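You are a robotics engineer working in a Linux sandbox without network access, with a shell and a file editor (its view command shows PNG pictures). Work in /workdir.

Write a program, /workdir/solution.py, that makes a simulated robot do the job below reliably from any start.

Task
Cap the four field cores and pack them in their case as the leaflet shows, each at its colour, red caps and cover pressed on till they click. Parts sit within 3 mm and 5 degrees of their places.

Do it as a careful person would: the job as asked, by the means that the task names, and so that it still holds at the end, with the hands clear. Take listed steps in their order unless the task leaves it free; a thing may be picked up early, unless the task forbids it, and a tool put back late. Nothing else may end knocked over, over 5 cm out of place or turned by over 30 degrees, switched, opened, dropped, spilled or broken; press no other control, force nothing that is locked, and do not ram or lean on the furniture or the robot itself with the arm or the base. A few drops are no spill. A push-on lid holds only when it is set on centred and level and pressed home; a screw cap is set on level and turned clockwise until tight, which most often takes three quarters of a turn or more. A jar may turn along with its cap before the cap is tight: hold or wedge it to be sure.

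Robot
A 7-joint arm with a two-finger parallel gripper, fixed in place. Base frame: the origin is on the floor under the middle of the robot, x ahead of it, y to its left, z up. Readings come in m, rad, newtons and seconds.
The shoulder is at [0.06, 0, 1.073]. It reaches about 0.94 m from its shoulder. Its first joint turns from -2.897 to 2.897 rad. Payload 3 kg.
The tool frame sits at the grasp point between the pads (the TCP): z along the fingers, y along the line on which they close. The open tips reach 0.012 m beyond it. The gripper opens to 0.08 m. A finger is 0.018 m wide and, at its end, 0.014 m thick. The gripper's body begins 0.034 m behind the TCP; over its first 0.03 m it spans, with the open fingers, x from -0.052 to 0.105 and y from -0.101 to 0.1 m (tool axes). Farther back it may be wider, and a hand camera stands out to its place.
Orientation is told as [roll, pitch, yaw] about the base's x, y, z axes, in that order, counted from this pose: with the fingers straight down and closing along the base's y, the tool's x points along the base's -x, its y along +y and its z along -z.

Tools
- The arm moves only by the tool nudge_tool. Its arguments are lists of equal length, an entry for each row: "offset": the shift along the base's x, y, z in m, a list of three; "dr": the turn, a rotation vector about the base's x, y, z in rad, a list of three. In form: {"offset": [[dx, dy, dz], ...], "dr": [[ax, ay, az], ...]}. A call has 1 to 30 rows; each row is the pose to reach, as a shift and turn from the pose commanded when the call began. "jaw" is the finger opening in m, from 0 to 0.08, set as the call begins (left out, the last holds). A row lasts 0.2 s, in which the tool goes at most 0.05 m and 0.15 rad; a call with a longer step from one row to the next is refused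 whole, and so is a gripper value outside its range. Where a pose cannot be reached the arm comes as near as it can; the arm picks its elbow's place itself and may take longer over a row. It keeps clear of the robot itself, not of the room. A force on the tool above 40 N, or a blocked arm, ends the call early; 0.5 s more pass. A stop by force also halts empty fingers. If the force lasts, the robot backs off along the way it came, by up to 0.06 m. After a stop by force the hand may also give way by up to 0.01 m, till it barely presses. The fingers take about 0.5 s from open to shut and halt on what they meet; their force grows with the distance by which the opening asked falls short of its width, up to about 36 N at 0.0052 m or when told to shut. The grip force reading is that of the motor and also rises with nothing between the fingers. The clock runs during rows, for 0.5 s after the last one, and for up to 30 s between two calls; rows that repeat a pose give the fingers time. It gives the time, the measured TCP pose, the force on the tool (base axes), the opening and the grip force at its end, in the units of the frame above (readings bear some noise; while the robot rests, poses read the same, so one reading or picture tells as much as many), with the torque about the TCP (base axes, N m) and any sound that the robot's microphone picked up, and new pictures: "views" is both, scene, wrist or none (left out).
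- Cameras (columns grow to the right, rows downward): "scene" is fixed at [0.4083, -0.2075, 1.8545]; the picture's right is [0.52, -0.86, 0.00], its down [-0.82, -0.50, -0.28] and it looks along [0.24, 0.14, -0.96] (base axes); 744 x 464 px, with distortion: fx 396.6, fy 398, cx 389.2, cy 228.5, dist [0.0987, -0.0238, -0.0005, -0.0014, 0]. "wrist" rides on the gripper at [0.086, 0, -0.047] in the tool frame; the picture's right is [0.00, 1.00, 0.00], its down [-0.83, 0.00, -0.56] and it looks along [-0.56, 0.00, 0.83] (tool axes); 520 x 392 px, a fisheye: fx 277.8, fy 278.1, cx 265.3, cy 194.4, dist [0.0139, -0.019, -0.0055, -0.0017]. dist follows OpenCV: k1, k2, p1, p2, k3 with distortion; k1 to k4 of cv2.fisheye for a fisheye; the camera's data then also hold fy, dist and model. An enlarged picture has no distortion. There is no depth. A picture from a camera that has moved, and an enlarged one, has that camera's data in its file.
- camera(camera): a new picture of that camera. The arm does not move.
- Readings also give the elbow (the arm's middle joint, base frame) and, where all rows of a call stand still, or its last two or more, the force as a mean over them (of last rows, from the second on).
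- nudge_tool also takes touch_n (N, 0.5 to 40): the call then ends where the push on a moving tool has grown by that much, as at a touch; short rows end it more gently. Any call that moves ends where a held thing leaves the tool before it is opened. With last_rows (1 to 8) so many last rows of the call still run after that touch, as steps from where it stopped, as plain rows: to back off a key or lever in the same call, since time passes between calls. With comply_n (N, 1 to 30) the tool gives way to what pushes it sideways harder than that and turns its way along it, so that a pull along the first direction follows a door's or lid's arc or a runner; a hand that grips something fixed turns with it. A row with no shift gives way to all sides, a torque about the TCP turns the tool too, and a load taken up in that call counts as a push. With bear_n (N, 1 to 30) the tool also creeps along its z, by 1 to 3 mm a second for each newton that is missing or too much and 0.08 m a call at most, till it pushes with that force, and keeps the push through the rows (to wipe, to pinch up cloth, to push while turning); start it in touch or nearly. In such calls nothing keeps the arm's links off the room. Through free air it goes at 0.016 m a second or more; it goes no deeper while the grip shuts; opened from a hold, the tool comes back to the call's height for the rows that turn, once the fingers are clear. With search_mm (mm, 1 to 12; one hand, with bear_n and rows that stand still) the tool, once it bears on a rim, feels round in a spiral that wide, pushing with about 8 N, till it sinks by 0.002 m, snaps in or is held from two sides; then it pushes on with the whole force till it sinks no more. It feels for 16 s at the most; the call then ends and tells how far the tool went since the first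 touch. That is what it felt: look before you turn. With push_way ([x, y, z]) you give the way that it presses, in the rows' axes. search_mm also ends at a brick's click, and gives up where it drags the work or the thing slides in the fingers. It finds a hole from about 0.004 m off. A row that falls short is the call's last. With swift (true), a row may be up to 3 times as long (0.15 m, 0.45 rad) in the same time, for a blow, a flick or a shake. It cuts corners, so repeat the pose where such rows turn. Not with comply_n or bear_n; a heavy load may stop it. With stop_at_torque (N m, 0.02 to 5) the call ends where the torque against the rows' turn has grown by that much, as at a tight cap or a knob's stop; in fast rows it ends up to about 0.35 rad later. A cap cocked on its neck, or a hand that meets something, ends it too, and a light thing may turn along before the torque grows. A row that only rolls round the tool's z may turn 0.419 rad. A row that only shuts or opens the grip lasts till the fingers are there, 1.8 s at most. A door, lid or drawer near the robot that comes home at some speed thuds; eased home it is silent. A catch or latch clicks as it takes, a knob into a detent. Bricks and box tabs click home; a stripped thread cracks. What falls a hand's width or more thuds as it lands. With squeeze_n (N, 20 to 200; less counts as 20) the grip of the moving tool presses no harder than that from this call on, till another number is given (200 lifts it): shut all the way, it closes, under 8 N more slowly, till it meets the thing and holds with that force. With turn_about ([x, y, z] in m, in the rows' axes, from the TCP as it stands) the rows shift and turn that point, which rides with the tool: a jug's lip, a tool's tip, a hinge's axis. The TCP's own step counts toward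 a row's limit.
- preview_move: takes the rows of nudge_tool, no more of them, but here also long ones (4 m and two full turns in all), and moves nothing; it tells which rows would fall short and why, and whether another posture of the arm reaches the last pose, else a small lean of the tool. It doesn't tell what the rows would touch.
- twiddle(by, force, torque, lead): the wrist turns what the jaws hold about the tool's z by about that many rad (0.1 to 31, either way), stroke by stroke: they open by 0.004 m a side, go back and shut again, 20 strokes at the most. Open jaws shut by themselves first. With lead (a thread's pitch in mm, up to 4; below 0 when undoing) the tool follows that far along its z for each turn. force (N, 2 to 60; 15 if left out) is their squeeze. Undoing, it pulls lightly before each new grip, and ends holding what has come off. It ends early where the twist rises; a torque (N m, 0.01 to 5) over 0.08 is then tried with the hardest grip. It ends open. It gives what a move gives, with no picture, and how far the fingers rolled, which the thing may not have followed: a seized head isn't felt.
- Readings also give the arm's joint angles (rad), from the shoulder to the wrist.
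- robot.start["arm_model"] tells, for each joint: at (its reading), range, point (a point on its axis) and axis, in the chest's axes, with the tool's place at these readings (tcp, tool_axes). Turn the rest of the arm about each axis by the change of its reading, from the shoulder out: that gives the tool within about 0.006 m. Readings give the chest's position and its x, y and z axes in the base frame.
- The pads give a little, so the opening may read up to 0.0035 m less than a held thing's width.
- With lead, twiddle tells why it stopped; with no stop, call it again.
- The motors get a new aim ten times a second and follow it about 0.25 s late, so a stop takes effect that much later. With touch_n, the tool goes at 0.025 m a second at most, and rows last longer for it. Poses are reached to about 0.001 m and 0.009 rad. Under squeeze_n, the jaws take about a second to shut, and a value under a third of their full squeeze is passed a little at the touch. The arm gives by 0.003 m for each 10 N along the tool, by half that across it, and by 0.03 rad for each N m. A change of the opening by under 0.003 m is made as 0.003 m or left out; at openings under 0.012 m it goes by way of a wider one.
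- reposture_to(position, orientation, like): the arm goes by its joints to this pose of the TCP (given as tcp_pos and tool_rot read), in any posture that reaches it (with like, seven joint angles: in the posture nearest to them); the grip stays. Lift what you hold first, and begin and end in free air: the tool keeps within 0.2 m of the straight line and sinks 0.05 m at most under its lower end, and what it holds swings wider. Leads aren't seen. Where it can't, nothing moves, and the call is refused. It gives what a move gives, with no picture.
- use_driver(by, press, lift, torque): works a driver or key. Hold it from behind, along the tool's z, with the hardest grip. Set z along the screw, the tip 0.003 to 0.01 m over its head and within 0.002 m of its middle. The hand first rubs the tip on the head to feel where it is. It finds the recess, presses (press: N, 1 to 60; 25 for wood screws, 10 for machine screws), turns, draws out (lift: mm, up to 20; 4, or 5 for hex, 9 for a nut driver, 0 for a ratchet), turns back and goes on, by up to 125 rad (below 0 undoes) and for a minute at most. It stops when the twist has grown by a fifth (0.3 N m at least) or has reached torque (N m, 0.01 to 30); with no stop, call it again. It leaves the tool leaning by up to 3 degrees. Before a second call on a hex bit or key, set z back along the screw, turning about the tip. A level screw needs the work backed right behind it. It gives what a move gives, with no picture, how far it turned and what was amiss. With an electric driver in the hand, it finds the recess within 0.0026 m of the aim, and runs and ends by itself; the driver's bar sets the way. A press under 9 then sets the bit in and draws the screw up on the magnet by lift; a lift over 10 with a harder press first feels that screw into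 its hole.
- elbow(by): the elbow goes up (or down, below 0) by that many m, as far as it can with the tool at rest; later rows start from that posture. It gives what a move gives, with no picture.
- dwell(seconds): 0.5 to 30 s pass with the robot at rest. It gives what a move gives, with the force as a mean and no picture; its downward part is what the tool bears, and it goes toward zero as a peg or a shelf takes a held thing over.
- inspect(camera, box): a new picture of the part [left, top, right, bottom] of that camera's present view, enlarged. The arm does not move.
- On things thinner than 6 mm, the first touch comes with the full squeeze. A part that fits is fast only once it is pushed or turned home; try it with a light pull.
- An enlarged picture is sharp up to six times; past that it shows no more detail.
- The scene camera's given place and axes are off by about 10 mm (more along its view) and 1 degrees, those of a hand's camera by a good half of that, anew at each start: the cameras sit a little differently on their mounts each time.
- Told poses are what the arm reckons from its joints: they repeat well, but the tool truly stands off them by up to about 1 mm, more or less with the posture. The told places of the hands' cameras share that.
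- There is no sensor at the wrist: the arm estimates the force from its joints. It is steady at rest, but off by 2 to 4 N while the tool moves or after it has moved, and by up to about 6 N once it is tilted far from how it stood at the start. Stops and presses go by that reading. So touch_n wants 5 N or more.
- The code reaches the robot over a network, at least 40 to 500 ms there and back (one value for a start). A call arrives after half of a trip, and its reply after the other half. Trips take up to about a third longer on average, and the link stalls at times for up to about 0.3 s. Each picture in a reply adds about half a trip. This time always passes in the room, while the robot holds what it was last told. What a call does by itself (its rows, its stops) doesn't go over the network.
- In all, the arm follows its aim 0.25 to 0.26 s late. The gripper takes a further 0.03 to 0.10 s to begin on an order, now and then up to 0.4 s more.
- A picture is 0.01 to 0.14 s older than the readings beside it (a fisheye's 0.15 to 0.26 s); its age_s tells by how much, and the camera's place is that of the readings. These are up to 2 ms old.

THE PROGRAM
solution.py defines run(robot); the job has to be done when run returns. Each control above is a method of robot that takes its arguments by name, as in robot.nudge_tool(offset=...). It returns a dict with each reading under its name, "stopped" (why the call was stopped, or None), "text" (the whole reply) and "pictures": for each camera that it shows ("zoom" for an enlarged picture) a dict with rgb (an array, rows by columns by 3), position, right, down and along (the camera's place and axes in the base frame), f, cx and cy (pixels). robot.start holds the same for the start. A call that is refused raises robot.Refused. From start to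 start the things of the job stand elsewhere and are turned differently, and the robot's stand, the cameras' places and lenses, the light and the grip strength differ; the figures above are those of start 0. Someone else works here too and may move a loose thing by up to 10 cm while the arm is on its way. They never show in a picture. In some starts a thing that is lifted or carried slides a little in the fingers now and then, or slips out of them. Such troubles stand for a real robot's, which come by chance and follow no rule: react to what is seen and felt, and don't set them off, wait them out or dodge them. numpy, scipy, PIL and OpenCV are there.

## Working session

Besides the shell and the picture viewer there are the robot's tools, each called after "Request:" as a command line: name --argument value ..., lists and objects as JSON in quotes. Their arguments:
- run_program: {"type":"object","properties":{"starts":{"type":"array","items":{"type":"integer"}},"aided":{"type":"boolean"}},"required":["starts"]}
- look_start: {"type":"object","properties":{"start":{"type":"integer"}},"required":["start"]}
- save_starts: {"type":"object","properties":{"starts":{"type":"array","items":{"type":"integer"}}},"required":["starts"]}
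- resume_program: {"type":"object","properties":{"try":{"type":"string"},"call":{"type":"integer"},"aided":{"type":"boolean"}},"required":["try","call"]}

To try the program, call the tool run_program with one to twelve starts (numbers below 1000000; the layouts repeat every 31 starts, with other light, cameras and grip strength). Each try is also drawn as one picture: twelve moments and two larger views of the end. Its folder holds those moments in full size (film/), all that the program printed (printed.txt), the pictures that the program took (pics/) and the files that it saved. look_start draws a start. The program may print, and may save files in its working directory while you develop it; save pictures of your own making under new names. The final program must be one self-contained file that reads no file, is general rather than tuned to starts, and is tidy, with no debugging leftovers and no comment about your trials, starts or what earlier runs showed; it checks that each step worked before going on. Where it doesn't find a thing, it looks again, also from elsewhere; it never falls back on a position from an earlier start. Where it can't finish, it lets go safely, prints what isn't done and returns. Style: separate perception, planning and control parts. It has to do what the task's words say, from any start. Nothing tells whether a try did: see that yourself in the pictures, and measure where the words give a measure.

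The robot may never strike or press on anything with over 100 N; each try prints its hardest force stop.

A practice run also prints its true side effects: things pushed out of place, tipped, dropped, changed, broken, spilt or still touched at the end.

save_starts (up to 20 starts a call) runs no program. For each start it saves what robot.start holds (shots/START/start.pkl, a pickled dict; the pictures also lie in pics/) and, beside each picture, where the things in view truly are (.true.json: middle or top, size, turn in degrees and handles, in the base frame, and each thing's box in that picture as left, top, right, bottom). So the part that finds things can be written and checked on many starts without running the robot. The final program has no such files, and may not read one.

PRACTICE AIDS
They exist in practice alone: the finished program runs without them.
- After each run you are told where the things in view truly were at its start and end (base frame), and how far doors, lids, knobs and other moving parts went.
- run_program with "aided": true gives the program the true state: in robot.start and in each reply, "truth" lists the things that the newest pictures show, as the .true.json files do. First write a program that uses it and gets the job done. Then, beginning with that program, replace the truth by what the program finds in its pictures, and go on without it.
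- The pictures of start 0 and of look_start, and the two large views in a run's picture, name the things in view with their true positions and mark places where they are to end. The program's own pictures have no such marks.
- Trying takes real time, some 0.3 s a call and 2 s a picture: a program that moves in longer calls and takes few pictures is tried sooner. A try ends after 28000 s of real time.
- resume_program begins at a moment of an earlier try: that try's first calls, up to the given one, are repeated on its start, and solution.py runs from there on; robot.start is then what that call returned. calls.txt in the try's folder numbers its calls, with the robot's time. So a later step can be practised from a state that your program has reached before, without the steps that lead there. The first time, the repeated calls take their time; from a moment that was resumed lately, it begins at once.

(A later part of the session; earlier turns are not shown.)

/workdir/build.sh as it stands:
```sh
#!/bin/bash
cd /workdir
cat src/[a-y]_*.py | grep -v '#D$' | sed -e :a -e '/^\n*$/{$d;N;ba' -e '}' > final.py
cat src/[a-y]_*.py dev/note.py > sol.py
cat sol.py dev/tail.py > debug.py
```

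```bash
cd /workdir && cat src/h_plan.py
```

```text
def with_yaw_in_range(stance):
    """The same pose, with its yaw as near as can be to the middle of the last joint's range."""
    middle = bearing_of(stance) + np.mean(ROLL_RANGE)
    return np.concatenate([stance[..., :5], (middle + wrap(stance[..., 5] - middle))[..., None]], -1)


def within_reach(stance, margin=0.01):
    """A stance, brought toward the arm's middle range till the arm reaches it."""
    stance = with_yaw_in_range(stance)
    bearing = bearing_of(stance)
    stance[5] = bearing + np.clip(stance[5] - bearing, ROLL_RANGE[0] + 0.01, ROLL_RANGE[1] - 0.01)
    ways = shifted(stance, np.linspace(0, 1, 40)[:, None] * (0.5 - range_of(stance)) * heading(bearing))
    return ways[(slack(ways) > margin).argmax()]


# ======================================================================================
# Planning: room for the hand, grasps, places and routes
# ======================================================================================

TIGHT = 0.005       # less room than this round the hand is avoided where that can be done


@functools.lru_cache(maxsize=None)
def hand_skin(jaw):
    """Points on the hand, in the tool frame; denser toward the finger tips."""
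    return np.concatenate([box_points(low, high, 0.006 - 0.13 * min(high[2], 0))
                           for low, high in (*finger_boxes(jaw), *HAND_BOXES)])


def room(stances, points, bodies, table, enough=0.02):
    """For each stance, the least distance of the points to the bodies, and to the table for
    those behind the fingers; far below zero where the arm does not reach."""
    least = np.full(len(stances), -1.0)
    reached = slack(stances) > 0.002
    if reached.any():
        cloud = hand_pose(stances[reached]).out(points)
        distance = np.where(points[:, 2] < -0.035, cloud[..., 2] - table, enough)
        low, high = cloud.min((0, 1)) - enough, cloud.max((0, 1)) + enough
        for body in bodies:
            corners = body.skin(1)
            if (corners.max(0) > low).all() and (corners.min(0) < high).all():
                near = cloud[..., 2] < corners[:, 2].max() + enough
                distance[near] = np.minimum(distance[near], body.distance(cloud[near]))
        least[reached] = np.minimum(distance.min(1), enough)
    return least


def opening(kind, margin):
    return min(JAW_OPEN, 2 * kind.radius + 2 * margin)


def best_of(stances, rooms, cost, what):
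    """The stance with the most room, less its cost."""
    best = np.argmax(rooms - cost)
    note("best", what, stances[best], rooms[best]) #D
    if rooms[best] < -0.002:
        raise Setback(f"there is no room to {what}")
    return stances[best]


def near_joint_end(stances):
    roll = stances[:, 5] - bearing_of(stances)
    return (roll < ROLL_RANGE[0] + 0.15) | (roll > ROLL_RANGE[1] - 0.15)


def seating_cost(scene, stances):
    """At a seat the camera likes to look along the row, and always from the same end."""
    return 0.002 * (abs(wrap(stances[:, 5] - scene.case.yaw - np.pi)) + near_joint_end(stances))


@dataclass
class Grasp:
    stance: np.ndarray
    room: float
    direct: bool        # whether the part can go to its seat in this grasp
    rest: Pose = None   # for a fallen part, how it can be set down in this grasp


def grasp_yaws(part):
    return part.pose.yaw + (np.array([0, np.pi]) if part.kind is COVER else spread(np.pi, np.pi / 36)[1:])


def upright_grasp(scene, part, bodies, seat, yaw_now):
    """The best grasp from straight above. A core has to end with its label to the front, so the
    room at its seat counts as well."""
    kind, lift = part.kind, (part.kind.grip - part.kind.half) * Z
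    stances = with_yaw_in_range(make_stance(part.pose.p + lift, grasp_yaws(part)))
    rooms, direct = room(stances, hand_skin(opening(kind, 0.008)), bodies, scene.table), seat is not None
    cost = 0.002 * abs(stances[:, 5] - yaw_now) + 0.004 * near_joint_end(stances)
    if direct and kind is CORE:
        ends = with_yaw_in_range(make_stance(seat.p + lift, stances[:, 5] + seat.yaw - part.pose.yaw))
        both = np.minimum(rooms, room(ends, hand_skin(opening(kind, 0.004)), bodies, scene.table))
        direct = both.max() > 0.002
        if direct:
            rooms, cost = np.minimum(both, 0.008), 0.2 * cost + seating_cost(scene, ends)
    best = np.argmax(rooms - cost)
    return Grasp(stances[best], rooms[best], direct)


def leaning_grasp(scene, part, bodies, yaw_now):
    """The best grasp of a far part: the hand leans outward about the closing line, and with
    more strain also a little across it, and stays a little short of the part's middle."""
    kind = part.kind
    yaw, pitch, strain = grid(grasp_yaws(part), np.arange(0, 0.75, 0.05), (0, 0.5, 1)).T
    ahead, aside = heading(yaw), heading(yaw + np.pi / 2)
    outward = heading(bearing_of(part.pose.p))
    along, across = (np.clip(3 * axis @ outward, -1, 1)[:, None] for axis in (ahead, aside))
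    lean = pitch[:, None] * np.sign(along) * ahead + strain[:, None] * across * aside * (0.1 if kind is FOOT else 0.05)
    short = strain[:, None] * (0.008 * along * ahead + 0.005 * across * aside)
    stances = with_yaw_in_range(np.column_stack([(part.pose.p - short) * (X + Y), np.cross(lean, Z)[:, :2], yaw]))
    tips = grid((-0.0095, 0.0095), np.array([-1, 1]) * (opening(kind, 0.011) / 2 + 0.014), [FINGER_TIP])
    gap = 0.0025 if kind is FOOT else kind.grip - FINGER_TIP
    stances[:, 2] = part.pose.p[2] - kind.half + gap - hand_pose(stances).out(tips)[..., 2].min(1)
    cost = (0.02 * pitch + 0.005 * strain - 0.4 * np.minimum(slack(stances), 0.01)
            + 0.001 * abs(stances[:, 5] - yaw_now) + 0.004 * near_joint_end(stances))
    rooms = room(stances, hand_skin(opening(kind, 0.011)), bodies, scene.table)
    best = np.argmax(np.minimum(rooms, 0.012) - cost * (rooms > TIGHT) + (rooms > TIGHT))
    return Grasp(stances[best], rooms[best], False)


def plan_grasp(scene, part, seat, yaw_now, ignored=None):
    bodies = scene.bodies(part, ignored)
    grasp = upright_grasp(scene, part, bodies, seat, yaw_now)
    if grasp.room < TIGHT:
        leaning = leaning_grasp(scene, part, bodies, yaw_now)
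        grasp = leaning if leaning.room > grasp.room + 0.003 else grasp
    note("grasp", part.kind.name, grasp.stance, grasp.room, grasp.direct) #D
    return grasp


def side_rest(kind, held):
    """How a held round part lies on its side with the hand over it, if need be a little askew."""
    up = unit(-held.axes[2] * (X + Y) + 1e-6 * X) + 0.08 * np.sign(-held.axes[2, 2]) * Z
    return Pose(kind.radius * Z, turn(swing(unit(up), Z)))


def room_at_rest(kind, held, rest):
    """The room between the table and the hand while that sets a part down."""
    points = hand_skin(opening(kind, 0.004))
    return ((rest @ held.inverse()).out(points)[:, 2] + 0.005 * (points[:, 2] > -0.03)).min()


def plan_pickup(scene, part):
    """The best grasp of a fallen part. The hand leans about the closing line so far that it can
    stand the part up; one that lies upside down goes onto its side first."""
    kind = part.kind
    holds = grid([0], [0], [0]) if kind is COVER else grid(spread(np.pi, np.pi / 36)[1:], spread(0.005, 0.005),
                                                          (0, 0.002, 0.004))
    yaws = np.array([0, np.pi]) if kind is COVER else spread(np.pi, np.pi / 18)[1:]
    options = []
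    for pitch, ahead, back in holds:
        axes = turn(pitch * Y) @ DOWN
        hand = Pose((kind.grip - kind.half) * np.cos(pitch) * Z + axes @ (ahead, 0, -back), axes)
        rest = Pose(kind.half * Z)
        if room_at_rest(kind, hand.inverse(), rest) < 0.006 and part.pose.tilt > 1.75:
            rest = side_rest(kind, hand.inverse())
        spare = room_at_rest(kind, hand.inverse(), rest)
        hands = part.pose @ Pose.level(np.zeros(3), yaws) @ hand
        fitting = (hands.axes[:, 2, 2] < -0.45) & (abs(hands.axes[:, 2, 1]) < (0.8 if kind is COVER else 0.25))
        cost = 0.6 * (abs(ahead) + back) + 0.003 * abs(np.sin(pitch)) + 0.015 * rest.tilt - min(spare, 0.012)
        options += [(stance_of(hands[i], 0.0), rest, cost) for i in np.flatnonzero(fitting & (spare >= 0.006))]
    if not options:
        raise Setback(f"a {kind.name} lies so that it cannot be taken")
    stances, rests, costs = zip(*options)
    stances, bodies, points = with_yaw_in_range(np.array(stances)), scene.bodies(), hand_skin(opening(kind, 0.008))
    rooms = np.min([room(way, points, bodies, scene.table, 0.012) for way in (stances, backed_off(stances))], 0)
    tips = hand_pose(stances).out(points[points[:, 2] > 0])[..., 2].min(1) - scene.table
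    rooms = np.minimum(rooms, 3 * tips)
    best = np.argmax(2 * np.minimum(rooms, 0.006) - costs - leaning_cost(scene, stances) + (rooms > 0))
    note("pickup", kind.name, stances[best], rooms[best], costs[best], rests[best].tilt) #D
    if rooms[best] < -0.001:
        raise Setback(f"there is no room to pick up a {kind.name}")
    return Grasp(stances[best], rooms[best], kind is COVER, rests[best])


def backed_off(stance):
    return shifted(stance, -0.045 * hand_pose(stance).axes[..., 2])


def leaning_cost(scene, stances):
    """A leaning hand must keep the wrist off the table and the last joint off its ends."""
    lean = np.hypot(stances[:, 3], stances[:, 4])
    off_middle = abs(stances[:, 5] - bearing_of(stances) - np.mean(ROLL_RANGE))
    return (0.004 * lean + 0.5 * np.maximum(scene.table + 0.15 - wrist_height(stances), 0)
            + 0.05 * np.maximum(off_middle + 0.6 * lean + 0.15 - np.ptp(ROLL_RANGE) / 2, 0))


def find_blocker(scene, part, yaw_now):
    """The loose thing that keeps the hand from a part, and the space that it has to leave."""
    others = sorted((other for other in scene.loose if other is not part),
                    key=lambda other: other.bodies()[0].distance(part.pose.p))
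    for other in others[:3]:
        grasp = plan_grasp(scene, part, None, yaw_now, other)
        if grasp.room > 2 * TIGHT:
            hand = hand_pose(grasp.stance)
            return other, [box(hand, *corners) for corners in (*HAND_BOXES, *finger_boxes(JAW_OPEN))]
    return None, []


def stance_for(held, pose, near_yaw):
    """The stance that brings a held part to a pose."""
    return stance_of(pose @ held.inverse(), near_yaw)


def placements(scene, kind, held, poses):
    """The stances that bring a held part to each of some poses, and the room just over each."""
    stances = with_yaw_in_range(np.array([stance_for(held, poses[i], 0.0) for i in range(len(poses.p))]))
    return stances, room(shifted(stances, 0.004 * Z), hand_skin(opening(kind, 0.004)), scene.bodies(), scene.table)


def plan_seating(scene, kind, held, seat):
    """The stance in which to seat a held part."""
    yaws = {CORE: [0.0], COVER: [0.0, np.pi]}.get(kind, spread(np.pi, np.pi / 24)[1:])
    stances, rooms = placements(scene, kind, held, seat.moved(grid([0], [0], [0], [0], [0], yaws)))
    return best_of(stances, np.minimum(rooms, 0.008), seating_cost(scene, stances), f"seat a {kind.name}")


def plan_parking(scene, kind, held, stance, rest=None, keep_out=()):
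    """The stance in which to set a held part on a free spot of the table, in easy reach."""
    pose, rest = hand_pose(stance) @ held, rest or Pose(kind.half * Z)
    spots = grid(pose.p[0] + spread(0.36, 0.015), pose.p[1] + spread(0.36, 0.015), [scene.table])
    spots = spots[(range_of(spots) < (0.81 if kind is COVER else 0.77)) & (range_of(spots) > 0.4)]
    spots = spots[scene.over_table(spots) > -0.005]
    skin = np.concatenate([body.skin(0.025) for body in bodies_of(kind, Pose.level(kind.half * Z, pose.yaw))])
    free = np.min([body.distance(spots[:, None] + skin).min(1) for body in (*scene.bodies(), *keep_out)], 0)
    merit = 6 * np.minimum(free, 0.035) - np.linalg.norm(spots - pose.p, axis=1)
    yaws = pose.yaw + (np.zeros(1) if kind is COVER else spread(np.pi, np.pi / 12)[1:])
    for spot in spots[free > 0.008][np.argsort(-merit[free > 0.008])[:200]]:
        stances, rooms = placements(scene, kind, held, Pose.level(np.tile(spot, (len(yaws), 1)), yaws) @ rest)
        cost = leaning_cost(scene, stances)
        fitting = (rooms > 0.006) & (cost < 0.012)
        if fitting.any():
            return best_of(stances, np.where(fitting, rooms, -1), cost + 0.003 * abs(stances[:, 5] - stance[5]), "park")
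    raise Setback(f"there is no room to set down a {kind.name}")


def plan_side_view(scene, point, bearing, height=0.16):
    """A stance from which the camera looks at a point from about this bearing and height."""
    around, askew, height = grid(spread(0.9, 0.15), spread(0.6, 0.2), height + np.array([0, 0.04, 0.1])).T
    yaw = bearing + around + askew + np.pi
    camera = point + height[:, None] * (0.82 * heading(bearing + around) + Z)
    stances = with_yaw_in_range(make_stance(camera - CAMERA_AT @ np.swapaxes(turn(yaw[:, None] * Z) @ DOWN, 1, 2), yaw))
    cost = 0.01 * around ** 2 + 0.005 * askew ** 2 + 0.05 * height
    return best_of(stances, room(stances, hand_skin(JAW_OPEN), scene.bodies(), scene.table), cost, "look")


def survey_stances(case, round_number):
    """Stances that show the whole table; each round looks from a little elsewhere."""
    shift, askew = ((0, 0), (-0.1, 0.7), (0.06, -0.7))[round_number % 3]
    return [within_reach(viewing_stance(case.out([x, y + shift, 0]), case.yaw + np.pi / 2 + yaw + askew, 0.43, 0.27))
            for x, y, yaw in ((-0.36, 0.04, 0.2), (0, 0.14, 0), (0.36, 0.04, -0.2))]


def label_stances(case):
    """Stances from which the camera sees the fronts of the seated cores, two at a time."""
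    return [within_reach(viewing_stance(case.out([x, -CORE.radius, 0.02]), case.yaw + np.pi / 2, 0.19))
            for x in (WELLS[:2].mean(), WELLS[2:].mean())]


def stance_at_seat(scene, kind, pose, askew=0.0):
    """The stance in which the fingers hold a seated part from the front and the back."""
    stances = with_yaw_in_range(make_stance(pose.p + (kind.grip - kind.half) * Z,
                                            scene.case.yaw + askew + np.array([0, np.pi])))
    return stances[np.argmax(np.minimum(slack(stances), 0.005) - 0.2 * seating_cost(scene, stances))]


def calibration_stances(case):
    """Stances round the case that differ in place, distance, yaw and pitch."""
    return [within_reach(viewing_stance(case.out([x, y, 0]), case.yaw + np.pi / 2 + yaw, distance, pitch))
            for x, y, yaw, distance, pitch in ((0.04, 0, -1.2, 0.27, 0), (-0.1, 0, 0, 0.27, 0),
                                               (0.1, 0, 0, 0.25, 0.2), (-0.03, 0, 1.57, 0.2, 0),
                                               (0, 0.02, 1.57, 0.3, 0.3), (0, 0, 3.0, 0.27, 0.3))]


def search_stances(start):
    """High stances from which to look for the case, nearest first."""
    bearings = sorted(spread(2.2, 0.55), key=lambda b: abs(b - bearing_of(start)) + 0.6 * abs(b))
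    return [make_stance(SHOULDER + 0.45 * heading(np.float64(b)) + 0.08 * Z, b, 0.15) for b in bearings]


def plan_detour(scene, kind, start, goal):
    """Up to two stances by which a carried part keeps over the bare table as long as it can."""
    step, low = 0.02, np.minimum(start, goal)[:2] - 0.2
    xs, ys = (np.arange(a, b, step) for a, b in zip(low, np.maximum(start, goal) + 0.2))
    places = grid(xs, ys, [scene.table + 0.01])
    bare = np.min([body.distance(places) for body in scene.bodies()], 0) > kind.radius + 0.005
    bare &= (scene.over_table(places) > -0.04) & (range_of(places) > 0.33)
    ways = np.array([start[:2], goal[:2], *places[bare & (range_of(places) < 0.75), :2]])
    exposed = np.zeros((len(ways), len(ways)))
    for t in np.linspace(0, 1, 30):
        column, row = np.moveaxis(np.round(((1 - t) * ways[:, None] + t * ways - low) / step).astype(int), -1, 0)
        exposed += ~bare[column * len(ys) + row] / 30
    length = np.linalg.norm(ways[:, None] - ways, axis=2)
    cost = length * (1 + 8 * exposed) + 0.04 * (length > 0)
    total = cost[0][:, None] + cost + cost[1]
    chosen = [0, *[i for i in dict.fromkeys(np.unravel_index(total.argmin(), total.shape)) if i > 1], 1]
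    shares = np.cumsum(length[chosen[:-1], chosen[1:]])
    vias = []
    for i, share in zip(chosen[1:-1], shares / (shares[-1] + 1e-9)):
        via = np.array([*ways[i], scene.table, *(start + share * (goal - start))[3:]])
        via[5] += bearing_of(via) - (1 - share) * bearing_of(start) - share * bearing_of(goal)
        vias.append(via)
    return vias


def plan_leg(scene, start, goal, points):
    """The corners of the lowest level way with room all along, if need be bent toward the robot.
    It is never so low that it would meet a core unseen."""
    bodies, best = scene.bodies(), (-np.inf, None)
    lowest = max(start[2], goal[2])
    for height, bend in grid(lowest + np.arange(0, max(1.1 - lowest, 0.01), 0.01), (0, 0.1)):
        a, b = (shifted(end, (height - end[2]) * Z) for end in (start, goal))
        middle = (a + b) / 2
        corners = [a, shifted(middle, -bend * heading(bearing_of(middle))), b] if bend else [a, b]
        way = np.concatenate([np.linspace(p, q, 2 + int(np.linalg.norm((q - p) * (1, 1, 1, 0.1, 0.1, 0.1)) / 0.02))
                              for p, q in zip(corners, corners[1:])])
        least = min(room(way, points, bodies, scene.table).min(),
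                    hand_pose(a).out(points)[:, 2].min() - scene.table - 0.04)
        if least > best[0] + 1e-4:
            best = (least, corners)
        if least > 0.018:
            break
    note("route", best[0], best[1][0][2], len(best[1])) #D
    return best[1]


def plan_route(scene, start, goal, kind, held):
    """The corners of a way up, across and down, for the hand and the part that it may hold."""
    points, ends = hand_skin(JAW_OPEN), [start, goal]
    if kind:
        points = np.concatenate([points, *[body.skin() for body in bodies_of(kind, held)]])
    if kind and kind is not COVER:
        ends[1:1] = plan_detour(scene, kind, start, goal)
    return [corner for a, b in zip(ends, ends[1:]) for corner in plan_leg(scene, a, b, points)] + [goal]
```

```bash
cd /workdir && cat src/d_parts.py src/e_fallen.py
```

```text
# ======================================================================================
# Perception: the loose things
# ======================================================================================

def plan_view(view, layer, height, step, limit):
    """A picture laid onto a level plane: the plane's points, the layer there and what shows."""
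    middle = view.camera.p + 0.1 * view.camera.axes[:, 2]
    points = np.stack(np.meshgrid(*[spread(limit, step)] * 2), -1) @ np.eye(2, 3) + [*middle[:2], height]
    pixels = view.project(points)
    return points, view.read(view.layer(layer), pixels), view.shows(pixels).astype(np.float32)


def darker_within(plan, seen, inner, *outers):
    """At each place, by how much an inner patch is darker than the darkest of some outer ones."""
    means, enough = [], True
    for patch in (inner, *outers):
        kernel = (patch / patch.sum()).astype(np.float32)
        total, share = fftconvolve(np.stack([plan * seen, seen]), kernel[None], "same", axes=(1, 2))
        means.append(np.maximum(total / np.maximum(share, 0.1), 1))
        enough = enough & (share > 0.6)
    return np.log(np.min(means[1:], 0) / means[0]) * enough


def peaks(score, least, apart, most):
    """The places of the highest peaks of a score."""
    at = np.argwhere((score == maximum_filter(score, apart)) & (score > least))
    return [tuple(i) for i in at[np.argsort(-score[tuple(at.T)])[:most]]]


def guess_round(view, kind, floor):
    """Places on a level floor where the upper face of a round part may show."""
    layer, radius = {FOOT: ("light", FOOT.radius), CAP: ("unred", CAP.radius), CORE: ("blue", CORE_BORE)}[kind]
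    points, plan, seen = plan_view(view, layer, floor + 2 * kind.half, 0.004, 0.5)
    r = np.hypot(*np.meshgrid(*[spread(0.04, 0.004)] * 2)) - radius
    score = darker_within(plan, seen, (r < -0.002) & (r > -0.014), (r > 0.001) & (r < 0.008))
    return [Pose(points[at] - kind.half * Z) for at in peaks(score, 0.17, 9, 30)]


def guess_cover(view, floor):
    """Poses over a level floor in which the bar of the cover's handle may show."""
    points, plan, seen = plan_view(view, "light", floor + BAR_HEIGHT, 0.003, 0.36)
    xy = np.stack(np.meshgrid(*[spread(0.069, 0.003)] * 2), -1) @ np.eye(2, 3)
    yaws, scores = np.radians(np.arange(0, 180, 6)), []
    for yaw in yaws:
        u, v, _ = np.moveaxis(abs(xy @ turn(yaw * Z)), -1, 0)
        scores.append(darker_within(plan, seen, (u < 0.05) & (v < 0.006),
                                    (u < 0.036) & (v > 0.013) & (v < 0.022),
                                    (u > 0.059) & (u < 0.068) & (v < 0.008)))
    best = np.argmax(scores, 0)
    return [Pose.level(points[at], yaws[best[at]]) for at in peaks(np.max(scores, 0), 0.25, 11, 5)]


def face_fits(view, kind, pose, grey):
    """Whether a round part's upper face has its sort's look: black, red or speckled soil."""
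    points = grid(spread(0.016, 0.002), spread(0.016, 0.002), [kind.half])
    pixels = view.project(pose.out(points[np.hypot(*points.T[:2]) < 0.016]))
    colours = view.read(view.smooth, pixels)[view.shows(pixels)]
    if len(colours) < 30:
        return False
    red, green, _ = chroma(np.median(colours, 0)) - grey
    light = np.log(colours.sum(1) + 42)
    speckle = np.median(abs(light - np.median(light)))
    note("face", kind.name, pose.p, red - green, speckle) #D
    return {FOOT: abs(red - green) < 0.2, CAP: red - green > 0.5,
            CORE: 0.06 < red - green < 0.7 and speckle > 0.025}[kind]


def coarseness(view, point):
    """How much of a level face at a point one pixel spans."""
    return view.pixel_size(point) / max(unit(view.camera.p - point)[2], 0.01)


def confirm(view, kind, pose, bodies, grey):
    """The exact pose of an upright part that is near a guessed pose, or None."""
    shape, hidden = shape_of(kind), view.hiders(bodies, pose.p)
    if coarseness(view, pose.p) > 0.003 or share_in_view(view, shape, pose, hidden) < 0.6:
        return None
    leeway = (0.01, 0.01, 0, 0, 0, 0.1 if kind is COVER else 0)
    fit = fit_near(view, shape, pose, (0.008, 0.008, 0), 0.002, leeway, hidden)
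    clear = contrast([view], shape, fit.pose.moved(np.zeros((1, 6))), 0.002)[0]
    note("confirm", kind.name, fit.pose.p, fit.support, clear) #D
    if fit.support < (0.5 if kind is CORE else 0.7) or clear < 0.55:
        return None
    return fit.pose if kind is COVER or face_fits(view, kind, fit.pose, grey) else None


def fit_leaflet(view, pose):
    fit = fit_edges([view], leaflet_shape, pose, (0.02, 0.02, 0, 0, 0, 0.1), (0.012, 0.008, 0.005, 0.003))
    note("leaflet", fit.pose.p, fit.pose.yaw, fit.support, fit.count) #D
    return fit.pose if fit.support > 0.6 and fit.count > 35 else None


def find_leaflet(view, case):
    """The pose of the leaflet, which stands somewhere behind the case, or None."""
    poses = case.moved(grid(spread(0.24, 0.012), 0.26 + spread(0.156, 0.012), [-DECK_HEIGHT],
                            [0], [0], spread(0.45, 0.05)))
    return fit_leaflet(view, poses[contrast([view], leaflet_shape, poses, 0.008, thin=2).argmax()])


def find_letter(view, middle, mask):
    """The bearing of an upright core's label, going by the F on it, and how coarsely the picture
    shows that; None if it does not show."""
    def sheet(bearings, heights):
        return np.meshgrid(np.arange(*bearings, np.radians(0.5)), np.arange(*heights, 0.0005))

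    bearing, height = sheet(LETTER_BEARINGS, (-0.0105, 0.0095))
    letter = np.float32(np.any([(bearing > a) & (bearing < b) & (height > low) & (height < high)
                                for a, b, low, high in LETTER_STROKES], 0))
    sight = view.camera.p - middle
    bearing, height = sheet(np.arctan2(sight[1], sight[0]) + np.array([-1.15, 1.15]), (-0.013, 0.012))
    pixels = view.project(middle + CORE.radius * heading(bearing) + height[..., None] * Z)
    dark = -np.log(view.read(view.smooth, pixels).max(2) + 10)
    match = cv2.matchTemplate(dark, cv2.GaussianBlur(letter, (0, 0), 2), cv2.TM_CCOEFF_NORMED)
    hidden = cv2.matchTemplate(np.float32(~view.shows(pixels, mask)), np.ones_like(letter), cv2.TM_CCORR)
    _, score, _, (column, _) = cv2.minMaxLoc(np.where(hidden < 20, match, 0))
    label = bearing[0, column] - LETTER_BEARINGS[0]
    note("letter", label, score) #D
    return (label, side_grain(view, middle, label + np.mean(LETTER_BEARINGS))) if score > 0.72 else None


def side_grain(view, middle, bearings):
    """How much of a core's side one pixel spans at these bearings."""
    points = middle + CORE.radius * heading(bearings)
    facing = (unit(view.camera.p - points) * heading(bearings)).sum(-1)
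    return np.where(facing > 0.3, view.pixel_size(points) / np.maximum(facing, 0.3), np.inf)


class Side:
    """What the pictures have shown of a core's side, in one column for each bearing."""
    HEIGHTS = np.linspace(-0.01, 0.009, 15)

    def __init__(self):
        self.colours = np.zeros((len(self.HEIGHTS), len(BEARINGS), 3))
        self.grain = np.full(len(BEARINGS), np.inf)
        self.label, self.label_grain = None, np.inf

    def add(self, view, middle, hidden):
        mask, grain = view.without(hidden), side_grain(view, middle, BEARINGS)
        pixels = view.project(middle + CORE.radius * heading(BEARINGS) + self.HEIGHTS[:, None, None] * Z)
        better = (grain < np.minimum(self.grain, 0.004)) & view.shows(pixels, mask).all(0)
        self.colours[:, better] = view.read(view.smooth, pixels)[:, better]
        self.grain[better] = grain[better]
        letter = find_letter(view, middle, mask)
        if letter and letter[1] < self.label_grain:
            self.label, self.label_grain = letter

    def band(self, grey):
        """The colour of the band, or None while too little of it has shown."""
        columns = chroma(np.median(self.colours, 0))[np.isfinite(self.grain)] - grey
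        votes = np.bincount(np.linalg.norm(columns[:, None] - BANDS, axis=2).argmin(1), minlength=len(BANDS))
        if votes[:WHITE].max() >= 12:
            return int(votes[:WHITE].argmax())
        return WHITE if votes[WHITE] > 55 else None

    def likeliest_label(self):
        """The label's bearing; till it has been read, where some ink or nothing yet has shown."""
        if self.label is not None:
            return self.label
        value = self.colours.max(2) + 10
        ink = np.clip((1 - value.min(0) / value.max(0) - 0.14) / 0.2, 0, 1)
        apart = abs(wrap(BEARINGS[:, None] - BEARINGS))
        cost = (abs(ink - (apart < TEXT_HALF_ANGLE)) * (self.grain < 0.003)).sum(1)
        likely = cost < cost.min() + 1.5
        return BEARINGS[(likely * (np.maximum(1 - apart, 0) @ likely)).argmax()]


@dataclass(eq=False)
class Part:
    kind: Kind
    pose: Pose
    grain: float = np.inf       # how coarse the picture was that gave the pose
    misses: int = 0             # pictures in a row that should have shown it and did not
    side: Side = field(default_factory=Side)
    well: int = None            # where it is seated

    def bodies(self):
        return bodies_of(self.kind, self.pose)


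class Scene:
    """What is known of the table, kept up to date with every picture."""

    def __init__(self, case, grey, tags):
        self.case, self.grey, self.tags = case, grey, tags
        self.table = case.p[2] - DECK_HEIGHT
        self.leaflet = None
        self.case_lost = False
        self.loose = []
        self.seated = []            # their poses are told in the case's frame
        self.ground = [case.p]      # points that are known to lie over the table

    def seat(self, kind, well, yaw=0.0):
        """Where a part belongs; the yaw counts from the case's."""
        return self.case @ Pose.level(home_of(kind, well), yaw)

    def fixed_bodies(self):
        bodies = [box(self.case, (-BASE_X, BASE_Y[0], -DECK_HEIGHT), (BASE_X, BASE_Y[1], BASE_TOP)),
                  box(self.case, (-DECK_HALF[0], -DECK_HALF[1], BASE_TOP), (*DECK_HALF, 0))]
        if self.leaflet:
            sheet = self.leaflet @ Pose(np.zeros(3), turn(swing(Z, unit(LEAFLET_TOP))))
            bodies.append(box(sheet, (-LEAFLET_HALF_WIDTH, 0, 0),
                              (LEAFLET_HALF_WIDTH, 0.04, np.linalg.norm(LEAFLET_TOP))))
        return bodies + self.stacks()

    def stacks(self, case=None):
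        return [body for part in self.seated for body in bodies_of(part.kind, (case or self.case) @ part.pose)]

    def bodies(self, *but):
        return self.fixed_bodies() + self.loose_bodies(*but)

    def loose_bodies(self, *but):
        return [body for part in self.loose if part not in but for body in part.bodies()]

    def of_kind(self, kind):
        return [part for part in self.loose if part.kind is kind]

    def over_table(self, places):
        """How far places lie within the part of the table on which things have been seen."""
        hull = cv2.convexHull(np.float32(self.ground)[:, :2].copy())
        return np.array([cv2.pointPolygonTest(hull, tuple(place[:2]), True) for place in places])

    def stand(self, kind, pose):
        """Take note of a part that stands on the table."""
        self.loose.append(Part(kind, Pose.level([*pose.p[:2], self.table + kind.half], pose.yaw)))

    def wanted(self, kind):
        return (1 if kind is COVER else len(WELLS)) - sum(part.kind is kind for part in self.seated)

    def follow_case(self, view, held=(), least_shift=0.0):
        """Keep up with the case, which is loose. Gives its pose as this picture has it, which takes
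        out the arm's error at this spot; None if the picture does not show it there."""
        if self.at(COVER, None):
            return None
        hidden = [body for body in (*self.stacks(), *self.loose_bodies(), *held) if not body.clear]
        fit = fit_edges([view], case_shape, self.case, (0.004, 0.004, 0.001, 0, 0, 0.02),
                        (0.005, 0.003, 0.002, 0.001), hidden)
        note("case", self.case.into(fit.pose.p), wrap(fit.pose.yaw - self.case.yaw), fit.support, fit.count) #D
        if fit.count > 60:
            self.case_lost = fit.support < 0.35
        if fit.count < 30 or fit.support < 0.6:
            return None
        if np.linalg.norm((fit.pose.p - self.case.p)[:2]) >= least_shift:
            self.case = Pose.level([*fit.pose.p[:2], self.case.p[2]], fit.pose.yaw)
        return fit.pose

    def at(self, kind, well):
        """The part of a sort that is seated at a well, or None."""
        return next((part for part in self.seated if part.kind is kind and part.well == well), None)

    def sight_seated(self, view, part, case, held=()):
        """Keep up with a seated part, which has some play. Gives its pose as this picture has it,
        or None if the picture does not show it within that play."""
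        place = case @ part.pose
        others = [body for body in self.stacks() if np.linalg.norm((body.pose.p - place.p)[:2]) > 0.03]
        hidden = [] if part.kind is COVER else view.hiders(others, place.p)
        pose = measure_seated(view, part.kind, place, [*hidden, *held], shaded=bool(held))
        if pose is None or np.linalg.norm((case.into(pose.p) - home_of(part.kind, part.well))[:2]) > PLAY:
            return None
        part.pose = case.inverse() @ pose
        return pose

    def sight_seat(self, view, kind, well, yaw, held):
        """A part's seat as this picture has it: on the part below, else in the case. None if
        the picture shows neither. Through the cover only the red caps show well."""
        if kind is COVER:
            return self.seat(kind, well, yaw) if self.caps_show(view, held) else None
        case = self.follow_case(view, held)
        seat = (case or self.case) @ Pose.level(home_of(kind, well), yaw)
        if kind in BELOW:
            below = self.at(BELOW[kind], well)
            seen = self.sight_seated(view, below, case or self.case, held)
            seat.p[:2] = (case or self.case).out(below.pose.p)[:2]
            if seen:
                return seat
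        return case and seat

    def caps_show(self, view, held):
        """Whether a picture shows the seated red caps where they are taken to be."""
        view.clear = view.without([body for body in held if not body.clear])
        scores = [contrast([view], shape_of(CAP), (self.case @ part.pose).moved(np.zeros((1, 6))), 0.003, full=0.04)[0]
                  for part in self.seated if part.kind is CAP]
        note("caps", scores) #D
        return max(scores) > 0.6

    def label_errors(self, views):
        """For each well, by how much its core is turned from having its label to the front."""
        errors = {}
        for well in range(len(WELLS)):
            top = self.at(CAP, well) or self.at(CORE, well)
            view = min(views, key=lambda view: view.pixel_size(self.case.out(top.pose.p)))
            core = self.seat(CORE, well)
            core.p[:2] = (measure_seated(view, top.kind, self.case @ top.pose) or core).p[:2]
            letter = find_letter(view, core.p, view.clear)
            errors[well] = letter and wrap(letter[0] + np.pi / 2 - self.case.yaw)
        return errors

    def update(self, view, but=None):
        """Take in what a picture shows, but for one sort of part."""
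        self.follow_case(view, least_shift=0.003)
        if not self.leaflet or (share_in_view(view, leaflet_shape, self.leaflet, ()) > 0.6
                                and not fit_leaflet(view, self.leaflet)):
            self.leaflet = find_leaflet(view, self.case) or self.leaflet
        bodies = self.fixed_bodies()
        for kind in (COVER, CORE, CAP, FOOT):
            if self.wanted(kind) and kind is not but:
                self.merge(view, kind, self.detect(view, kind, bodies))
                bodies += [body for part in self.of_kind(kind) if not part.misses for body in part.bodies()]

    def detect(self, view, kind, bodies):
        """The poses of the parts of one sort that a picture shows standing on the table."""
        def confirmed(guesses):
            free = [pose for pose in guesses
                    if min(body.distance(pose.p) for body in bodies) > kind.radius - 0.012]
            return [pose for pose in (confirm(view, kind, pose, bodies, self.grey) for pose in free) if pose]

        if kind is not COVER:
            return confirmed(guess_round(view, kind, self.table))
        return (confirmed([part.pose for part in self.of_kind(COVER)])
                or confirmed(guess_cover(view, self.table))[:1])

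    def merge(self, view, kind, poses):
        """Match what a picture shows with what is known; a part that has moved counts as new."""
        seen = []
        for pose in poses:
            near = [part for part in self.of_kind(kind) if np.linalg.norm(part.pose.p - pose.p) < 0.012]
            part = near[0] if near else Part(kind, pose)
            grain = coarseness(view, pose.p)
            if grain < 1.3 * part.grain or np.linalg.norm(part.pose.p - pose.p) > 4 * grain:
                part.pose, part.grain = pose, grain
            part.misses = 0
            self.loose = [other for other in self.loose if np.linalg.norm(other.pose.p - pose.p) > 0.045]
            self.loose.append(part)
            self.ground.append(pose.p)
            seen.append((part, pose))
        for part, pose in seen if kind is CORE else ():
            part.side.add(view, pose.p, view.hiders(self.bodies(part), pose.p))
        for part in self.of_kind(kind):
            if all(part is not other for other, _ in seen) and coarseness(view, part.pose.p) < 0.002:
                hidden = view.hiders(self.bodies(part), part.pose.p)
                part.misses += share_in_view(view, shape_of(kind), part.pose, hidden) > 0.85
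        for part in sorted(self.of_kind(kind), key=lambda p: (p.misses, p.grain))[self.wanted(kind):]:
            if part.misses:
                self.loose.remove(part)


def measure_loose(view, part, hidden):
    """The pose of a part that the fingers are about to take, or None if it has gone."""
    leeway = (0.01, 0.01, 0, 0, 0, 0.1 * (part.kind is COVER))
    fit = fit_edges([view], shape_of(part.kind), part.pose, leeway, (0.005, 0.003, 0.002, 0.002), hidden,
                    slop=0.0005 if part.kind is COVER else 0.0015)
    note("loose", part.kind.name, fit.pose.p - part.pose.p, fit.support, fit.count) #D
    return fit.pose if fit.support > 0.65 and np.linalg.norm(fit.pose.p - part.pose.p) < 0.005 else None


def measure_held(view, kind, pose, hand):
    """The pose of a held part, which may have slid or swung between the pads, or None. A swing
    that is too small to be told from the error of the measurement is left out."""
    shape, reaches = close_shape(kind), (0.003, 0.002, 0.0015, 0.001)
    twist = Pose.level(np.zeros(3), (kind is not COVER) * (pose.inverse() @ hand @ Pose(np.zeros(3), DOWN)).yaw)
    start, leeway = pose @ twist, (0.01, 0.001, 0.01, 0.01, 0.1, 0.005 * (kind is COVER))
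    fit = fit_edges([view], shape, start, leeway, reaches)
    if fit.support < 0.75:
        slides = start.moved(grid(spread(0.016, 0.002), [0], spread(0.016, 0.002), [0], spread(0.4, 0.08), [0]))
        first = slides[contrast([view], shape, slides, 0.0015, thin=2).argmax()]
        wide = fit_edges([view], shape, first, leeway, reaches)
        note("wide", (start.inverse() @ wide.pose).p, wide.pose.tilt, wide.support, wide.count) #D
        fit = wide if wide.support > fit.support + 0.15 else fit
    note("held", kind.name, (start.inverse() @ fit.pose).p, fit.pose.tilt, fit.support, fit.count) #D
    if fit.support < 0.55:
        return None
    swung = abs(turn_vector(start.axes.T @ fit.pose.axes)[1]) > 0.04
    return fit.pose @ twist.inverse() if swung else Pose(fit.pose.p, pose.axes)


def measure_seated(view, kind, seat, hidden=(), shaded=False):
    """The pose of a part that lies level and at full depth in its seat, or None."""
    leeway = (0.002, 0.002, 0, 0, 0, 0.02 * (kind is COVER))
    shape = close_shape(kind) if kind is not CORE else band_shape if shaded else soil_shape
    fit = fit_edges([view], shape, seat, leeway, (0.002, 0.002, 0.0015, 0.001), hidden)
    note("seated", kind.name, seat.into(fit.pose.p), fit.support, fit.count) #D
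    return fit.pose if fit.support > 0.55 and fit.count > 20 else None
# ======================================================================================
# Perception: a part that has fallen and may lie in any way
# ======================================================================================

def tube_shape(eye):
    """A core's edges, alike for either end: its outline, its band and the rims round its soil."""
    def upper_half(eye):
        return [*soil_shape(eye), *band_shape(eye)]

    over = np.array([1, -1, -1])
    lower = [Edges(e.layer, e.points * over, e.along * over, e.outward * over, e.valid)
             for e in upper_half(eye * over)]
    return join([*outline(CORE, eye), *upper_half(eye), *lower])


def scatter(kind, start, distance, table, dice):
    """Poses in which a part may have come to rest, about a distance from where it fell."""
    count = int(1.2e6 * distance)
    if kind is COVER:
        turns = dice.normal(size=(count, 3)) * (0.5, 0.1, 0.15)
    else:
        tilts = np.clip(dice.uniform(-0.3, np.pi / 2 + 0.8 * (kind is CORE), count), 0, np.pi / 2)
        turns = tilts[:, None] * heading(dice.uniform(0, 2 * np.pi, count))
    poses = Pose.level(np.zeros(3), start.yaw) @ Pose(np.zeros((count, 3)), turn(turns))
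    skin = np.concatenate([body.skin(1) for body in bodies_of(kind, Pose(np.zeros(3)))])
    heights = table - (poses.axes[:, 2] @ skin.T).min(1) + np.maximum(dice.uniform(-0.05, 0.075, count), 0)
    places = start.p[:2] + distance * dice.normal(size=(count, 2))
    return Pose(np.column_stack([places, heights]), poses.axes)


def find_fallen(views, kind, start, distance, scene):
    """The pose of a part that fell from a pose, or None. Of many random poses the best are
    shaken, ever less, toward where the pictures show the part's edges."""
    dice = np.random.default_rng(len(scene.ground))
    shape = tube_shape if kind is CORE else shape_of(kind)
    poses, bodies = scatter(kind, start, distance, scene.table, dice), scene.bodies()

    def scores(poses, gap):
        free = np.min([body.distance(poses.p) for body in bodies], 0) > -0.002
        return contrast(views, shape, poses, gap, thin=3, full=0.7) * free

    poses = poses[np.argsort(-scores(poses, 0.005))[:100]]
    for gap in np.geomspace(0.005, 0.0015, 8):
        steps = dice.normal(size=(len(poses.p), 30, 6)) * gap * (0.7, 0.7, 0.7, 30, 30, 10)
        steps[:, 0] = 0
        shaken = poses[np.repeat(np.arange(len(steps)), 30)].moved(steps.reshape(-1, 6))
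        score = scores(shaken, gap).reshape(-1, 30)
        best = np.argsort(-score.max(1))[:int(0.7 * len(score))]
        poses = shaken[30 * best + score.argmax(1)[best]]
    fits = [fit_edges(views, shape, pose, (0.01, 0.01, 0.01, 0.2, 0.2, 0.2 * (kind is COVER)),
                      (0.003, 0.002, 0.0015, 0.0015)) for pose in (poses[0], poses[1], poses[2])]
    fit = max(fits, key=lambda fit: fit.support)
    note("fallen", kind.name, fit.pose.p, fit.pose.axes[:, 2], fit.support, fit.count, score.max()) #D
    return fit.pose if fit.support > (0.42 if kind is CORE else 0.6) and score.max() > 0.4 else None


def turned_over(pose):
    return pose @ Pose(np.zeros(3), turn(np.pi * X))


def upright_votes(views, kind, pose):
    """Whether a round part's top is the top of this pose: a vote above or below zero from each
    picture that shows an end at a slant. Soil and a cap's hollow look rough, other ends smooth."""
    least, rough_end = {FOOT: (0.009, 1), CORE: (0.013, 1), CAP: (0.007, -1)}[kind]
    x, y = np.meshgrid(*[spread(0.03, 0.001)] * 2)
    votes = []
    for view, (end, frame) in itertools.product(views, ((1, pose), (-1, turned_over(pose)))):
        pixels = view.project(frame.out(np.dstack([x, y, np.full(x.shape, kind.half)])))
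        inside = np.uint8((np.hypot(x, y) < kind.radius - 0.003) & view.shows(pixels))
        inside = cv2.erode(inside, np.ones((7, 7), np.uint8)) > 0
        if 0.45 < unit(frame.into(view.camera.p))[2] < 0.96 and inside.sum() > 600:
            light = cv2.GaussianBlur(np.log(view.read(view.smooth, pixels)[..., 0] + 40), (0, 0), 1.3)
            roughness = np.percentile(abs(cv2.Laplacian(light, cv2.CV_32F))[inside], 92)
            votes.append(end * rough_end * np.log(roughness / least))
    note("votes", votes) #D
    return votes
```

```bash
cd /workdir && ./build.sh && cat debug.py dev/tail_drop.py > solution.py && python3 -c "import solution" && cat dev/tail.py dev/n.sh dev/ed.py
```

```text
import pickle, time, traceback
_run = run
class Spy:
    def __init__(s, r): s.r = r; s.start = r.start; s.Refused = r.Refused; s.log = []; s.n = 0; s.last = r.start
    def __getattr__(s, k):
        def f(**kw):
            x = getattr(s.r, k)(**kw); s.n += 1
            if 'tcp_pos' in x: s.last = x
            opts = {a: b for a, b in kw.items() if a not in ('offset', 'dr', 'camera', 'push_way')}
            if k == 'nudge_tool':
                note(f"#{s.n} t{x['time']:.0f}", len(kw['offset']), opts, '->', x['tcp_pos'], np.round(x['tool_rot'], 3), 'w', x['width'], 'F', np.round(x['wrist_force'], 0), x.get('heard') or '', x['stopped'] or '')
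            else:
                note(f"#{s.n}", k, 'pic', len(s.log), x.get('heard') or '')
            if x.get('pictures'):
                p = dict(list(x['pictures'].values())[0]); p['rgb'] = cv2.imencode('.png', p['rgb'])[1]
                s.log.append(dict(pic=p, hand=(ARMS[0].hand.p, ARMS[0].hand.axes), width=ARMS[0].width, mount=ARMS[0].mount, n=s.n, truth=x.get('truth')))
            return x
        return f
ARMS = []
_init = Arm.__init__
def _spy_init(self, robot): _init(self, robot); ARMS[:] = [self]
Arm.__init__ = _spy_init
def run(robot):
    spy = Spy(robot); t0 = time.process_time()
    try: _run(spy)
    except Exception: note(traceback.format_exc()); print(traceback.format_exc()[-600:])
    note('cpu', time.process_time() - t0)
    open('notes.txt', 'w').write('\n'.join(NOTES))
    pickle.dump(spy.log, open('log.pkl', 'wb'))
#!/bin/bash
# n.sh RUN_start : the notes without detector chatter
grep -vE '^(confirm|face|leaflet) ' /workdir/runs/$1/notes.txt | sed 's/  */ /g; s/\[ /[/g; s/ \]/]/g' | cut -c1-${2:-230}
def sub(p,pairs):
    p='/workdir/'+p; s=open(p).read()
    for a,b in pairs:
        assert a in s,(p,a)
        s=s.replace(a,b,1)
    open(p,'w').write(s)
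def between(p,a,b,new):
    p='/workdir/'+p; s=open(p).read(); i=s.index(a); j=s.index(b,i) if b else len(s)
    open(p,'w').write(s[:i]+new+s[j:])
```

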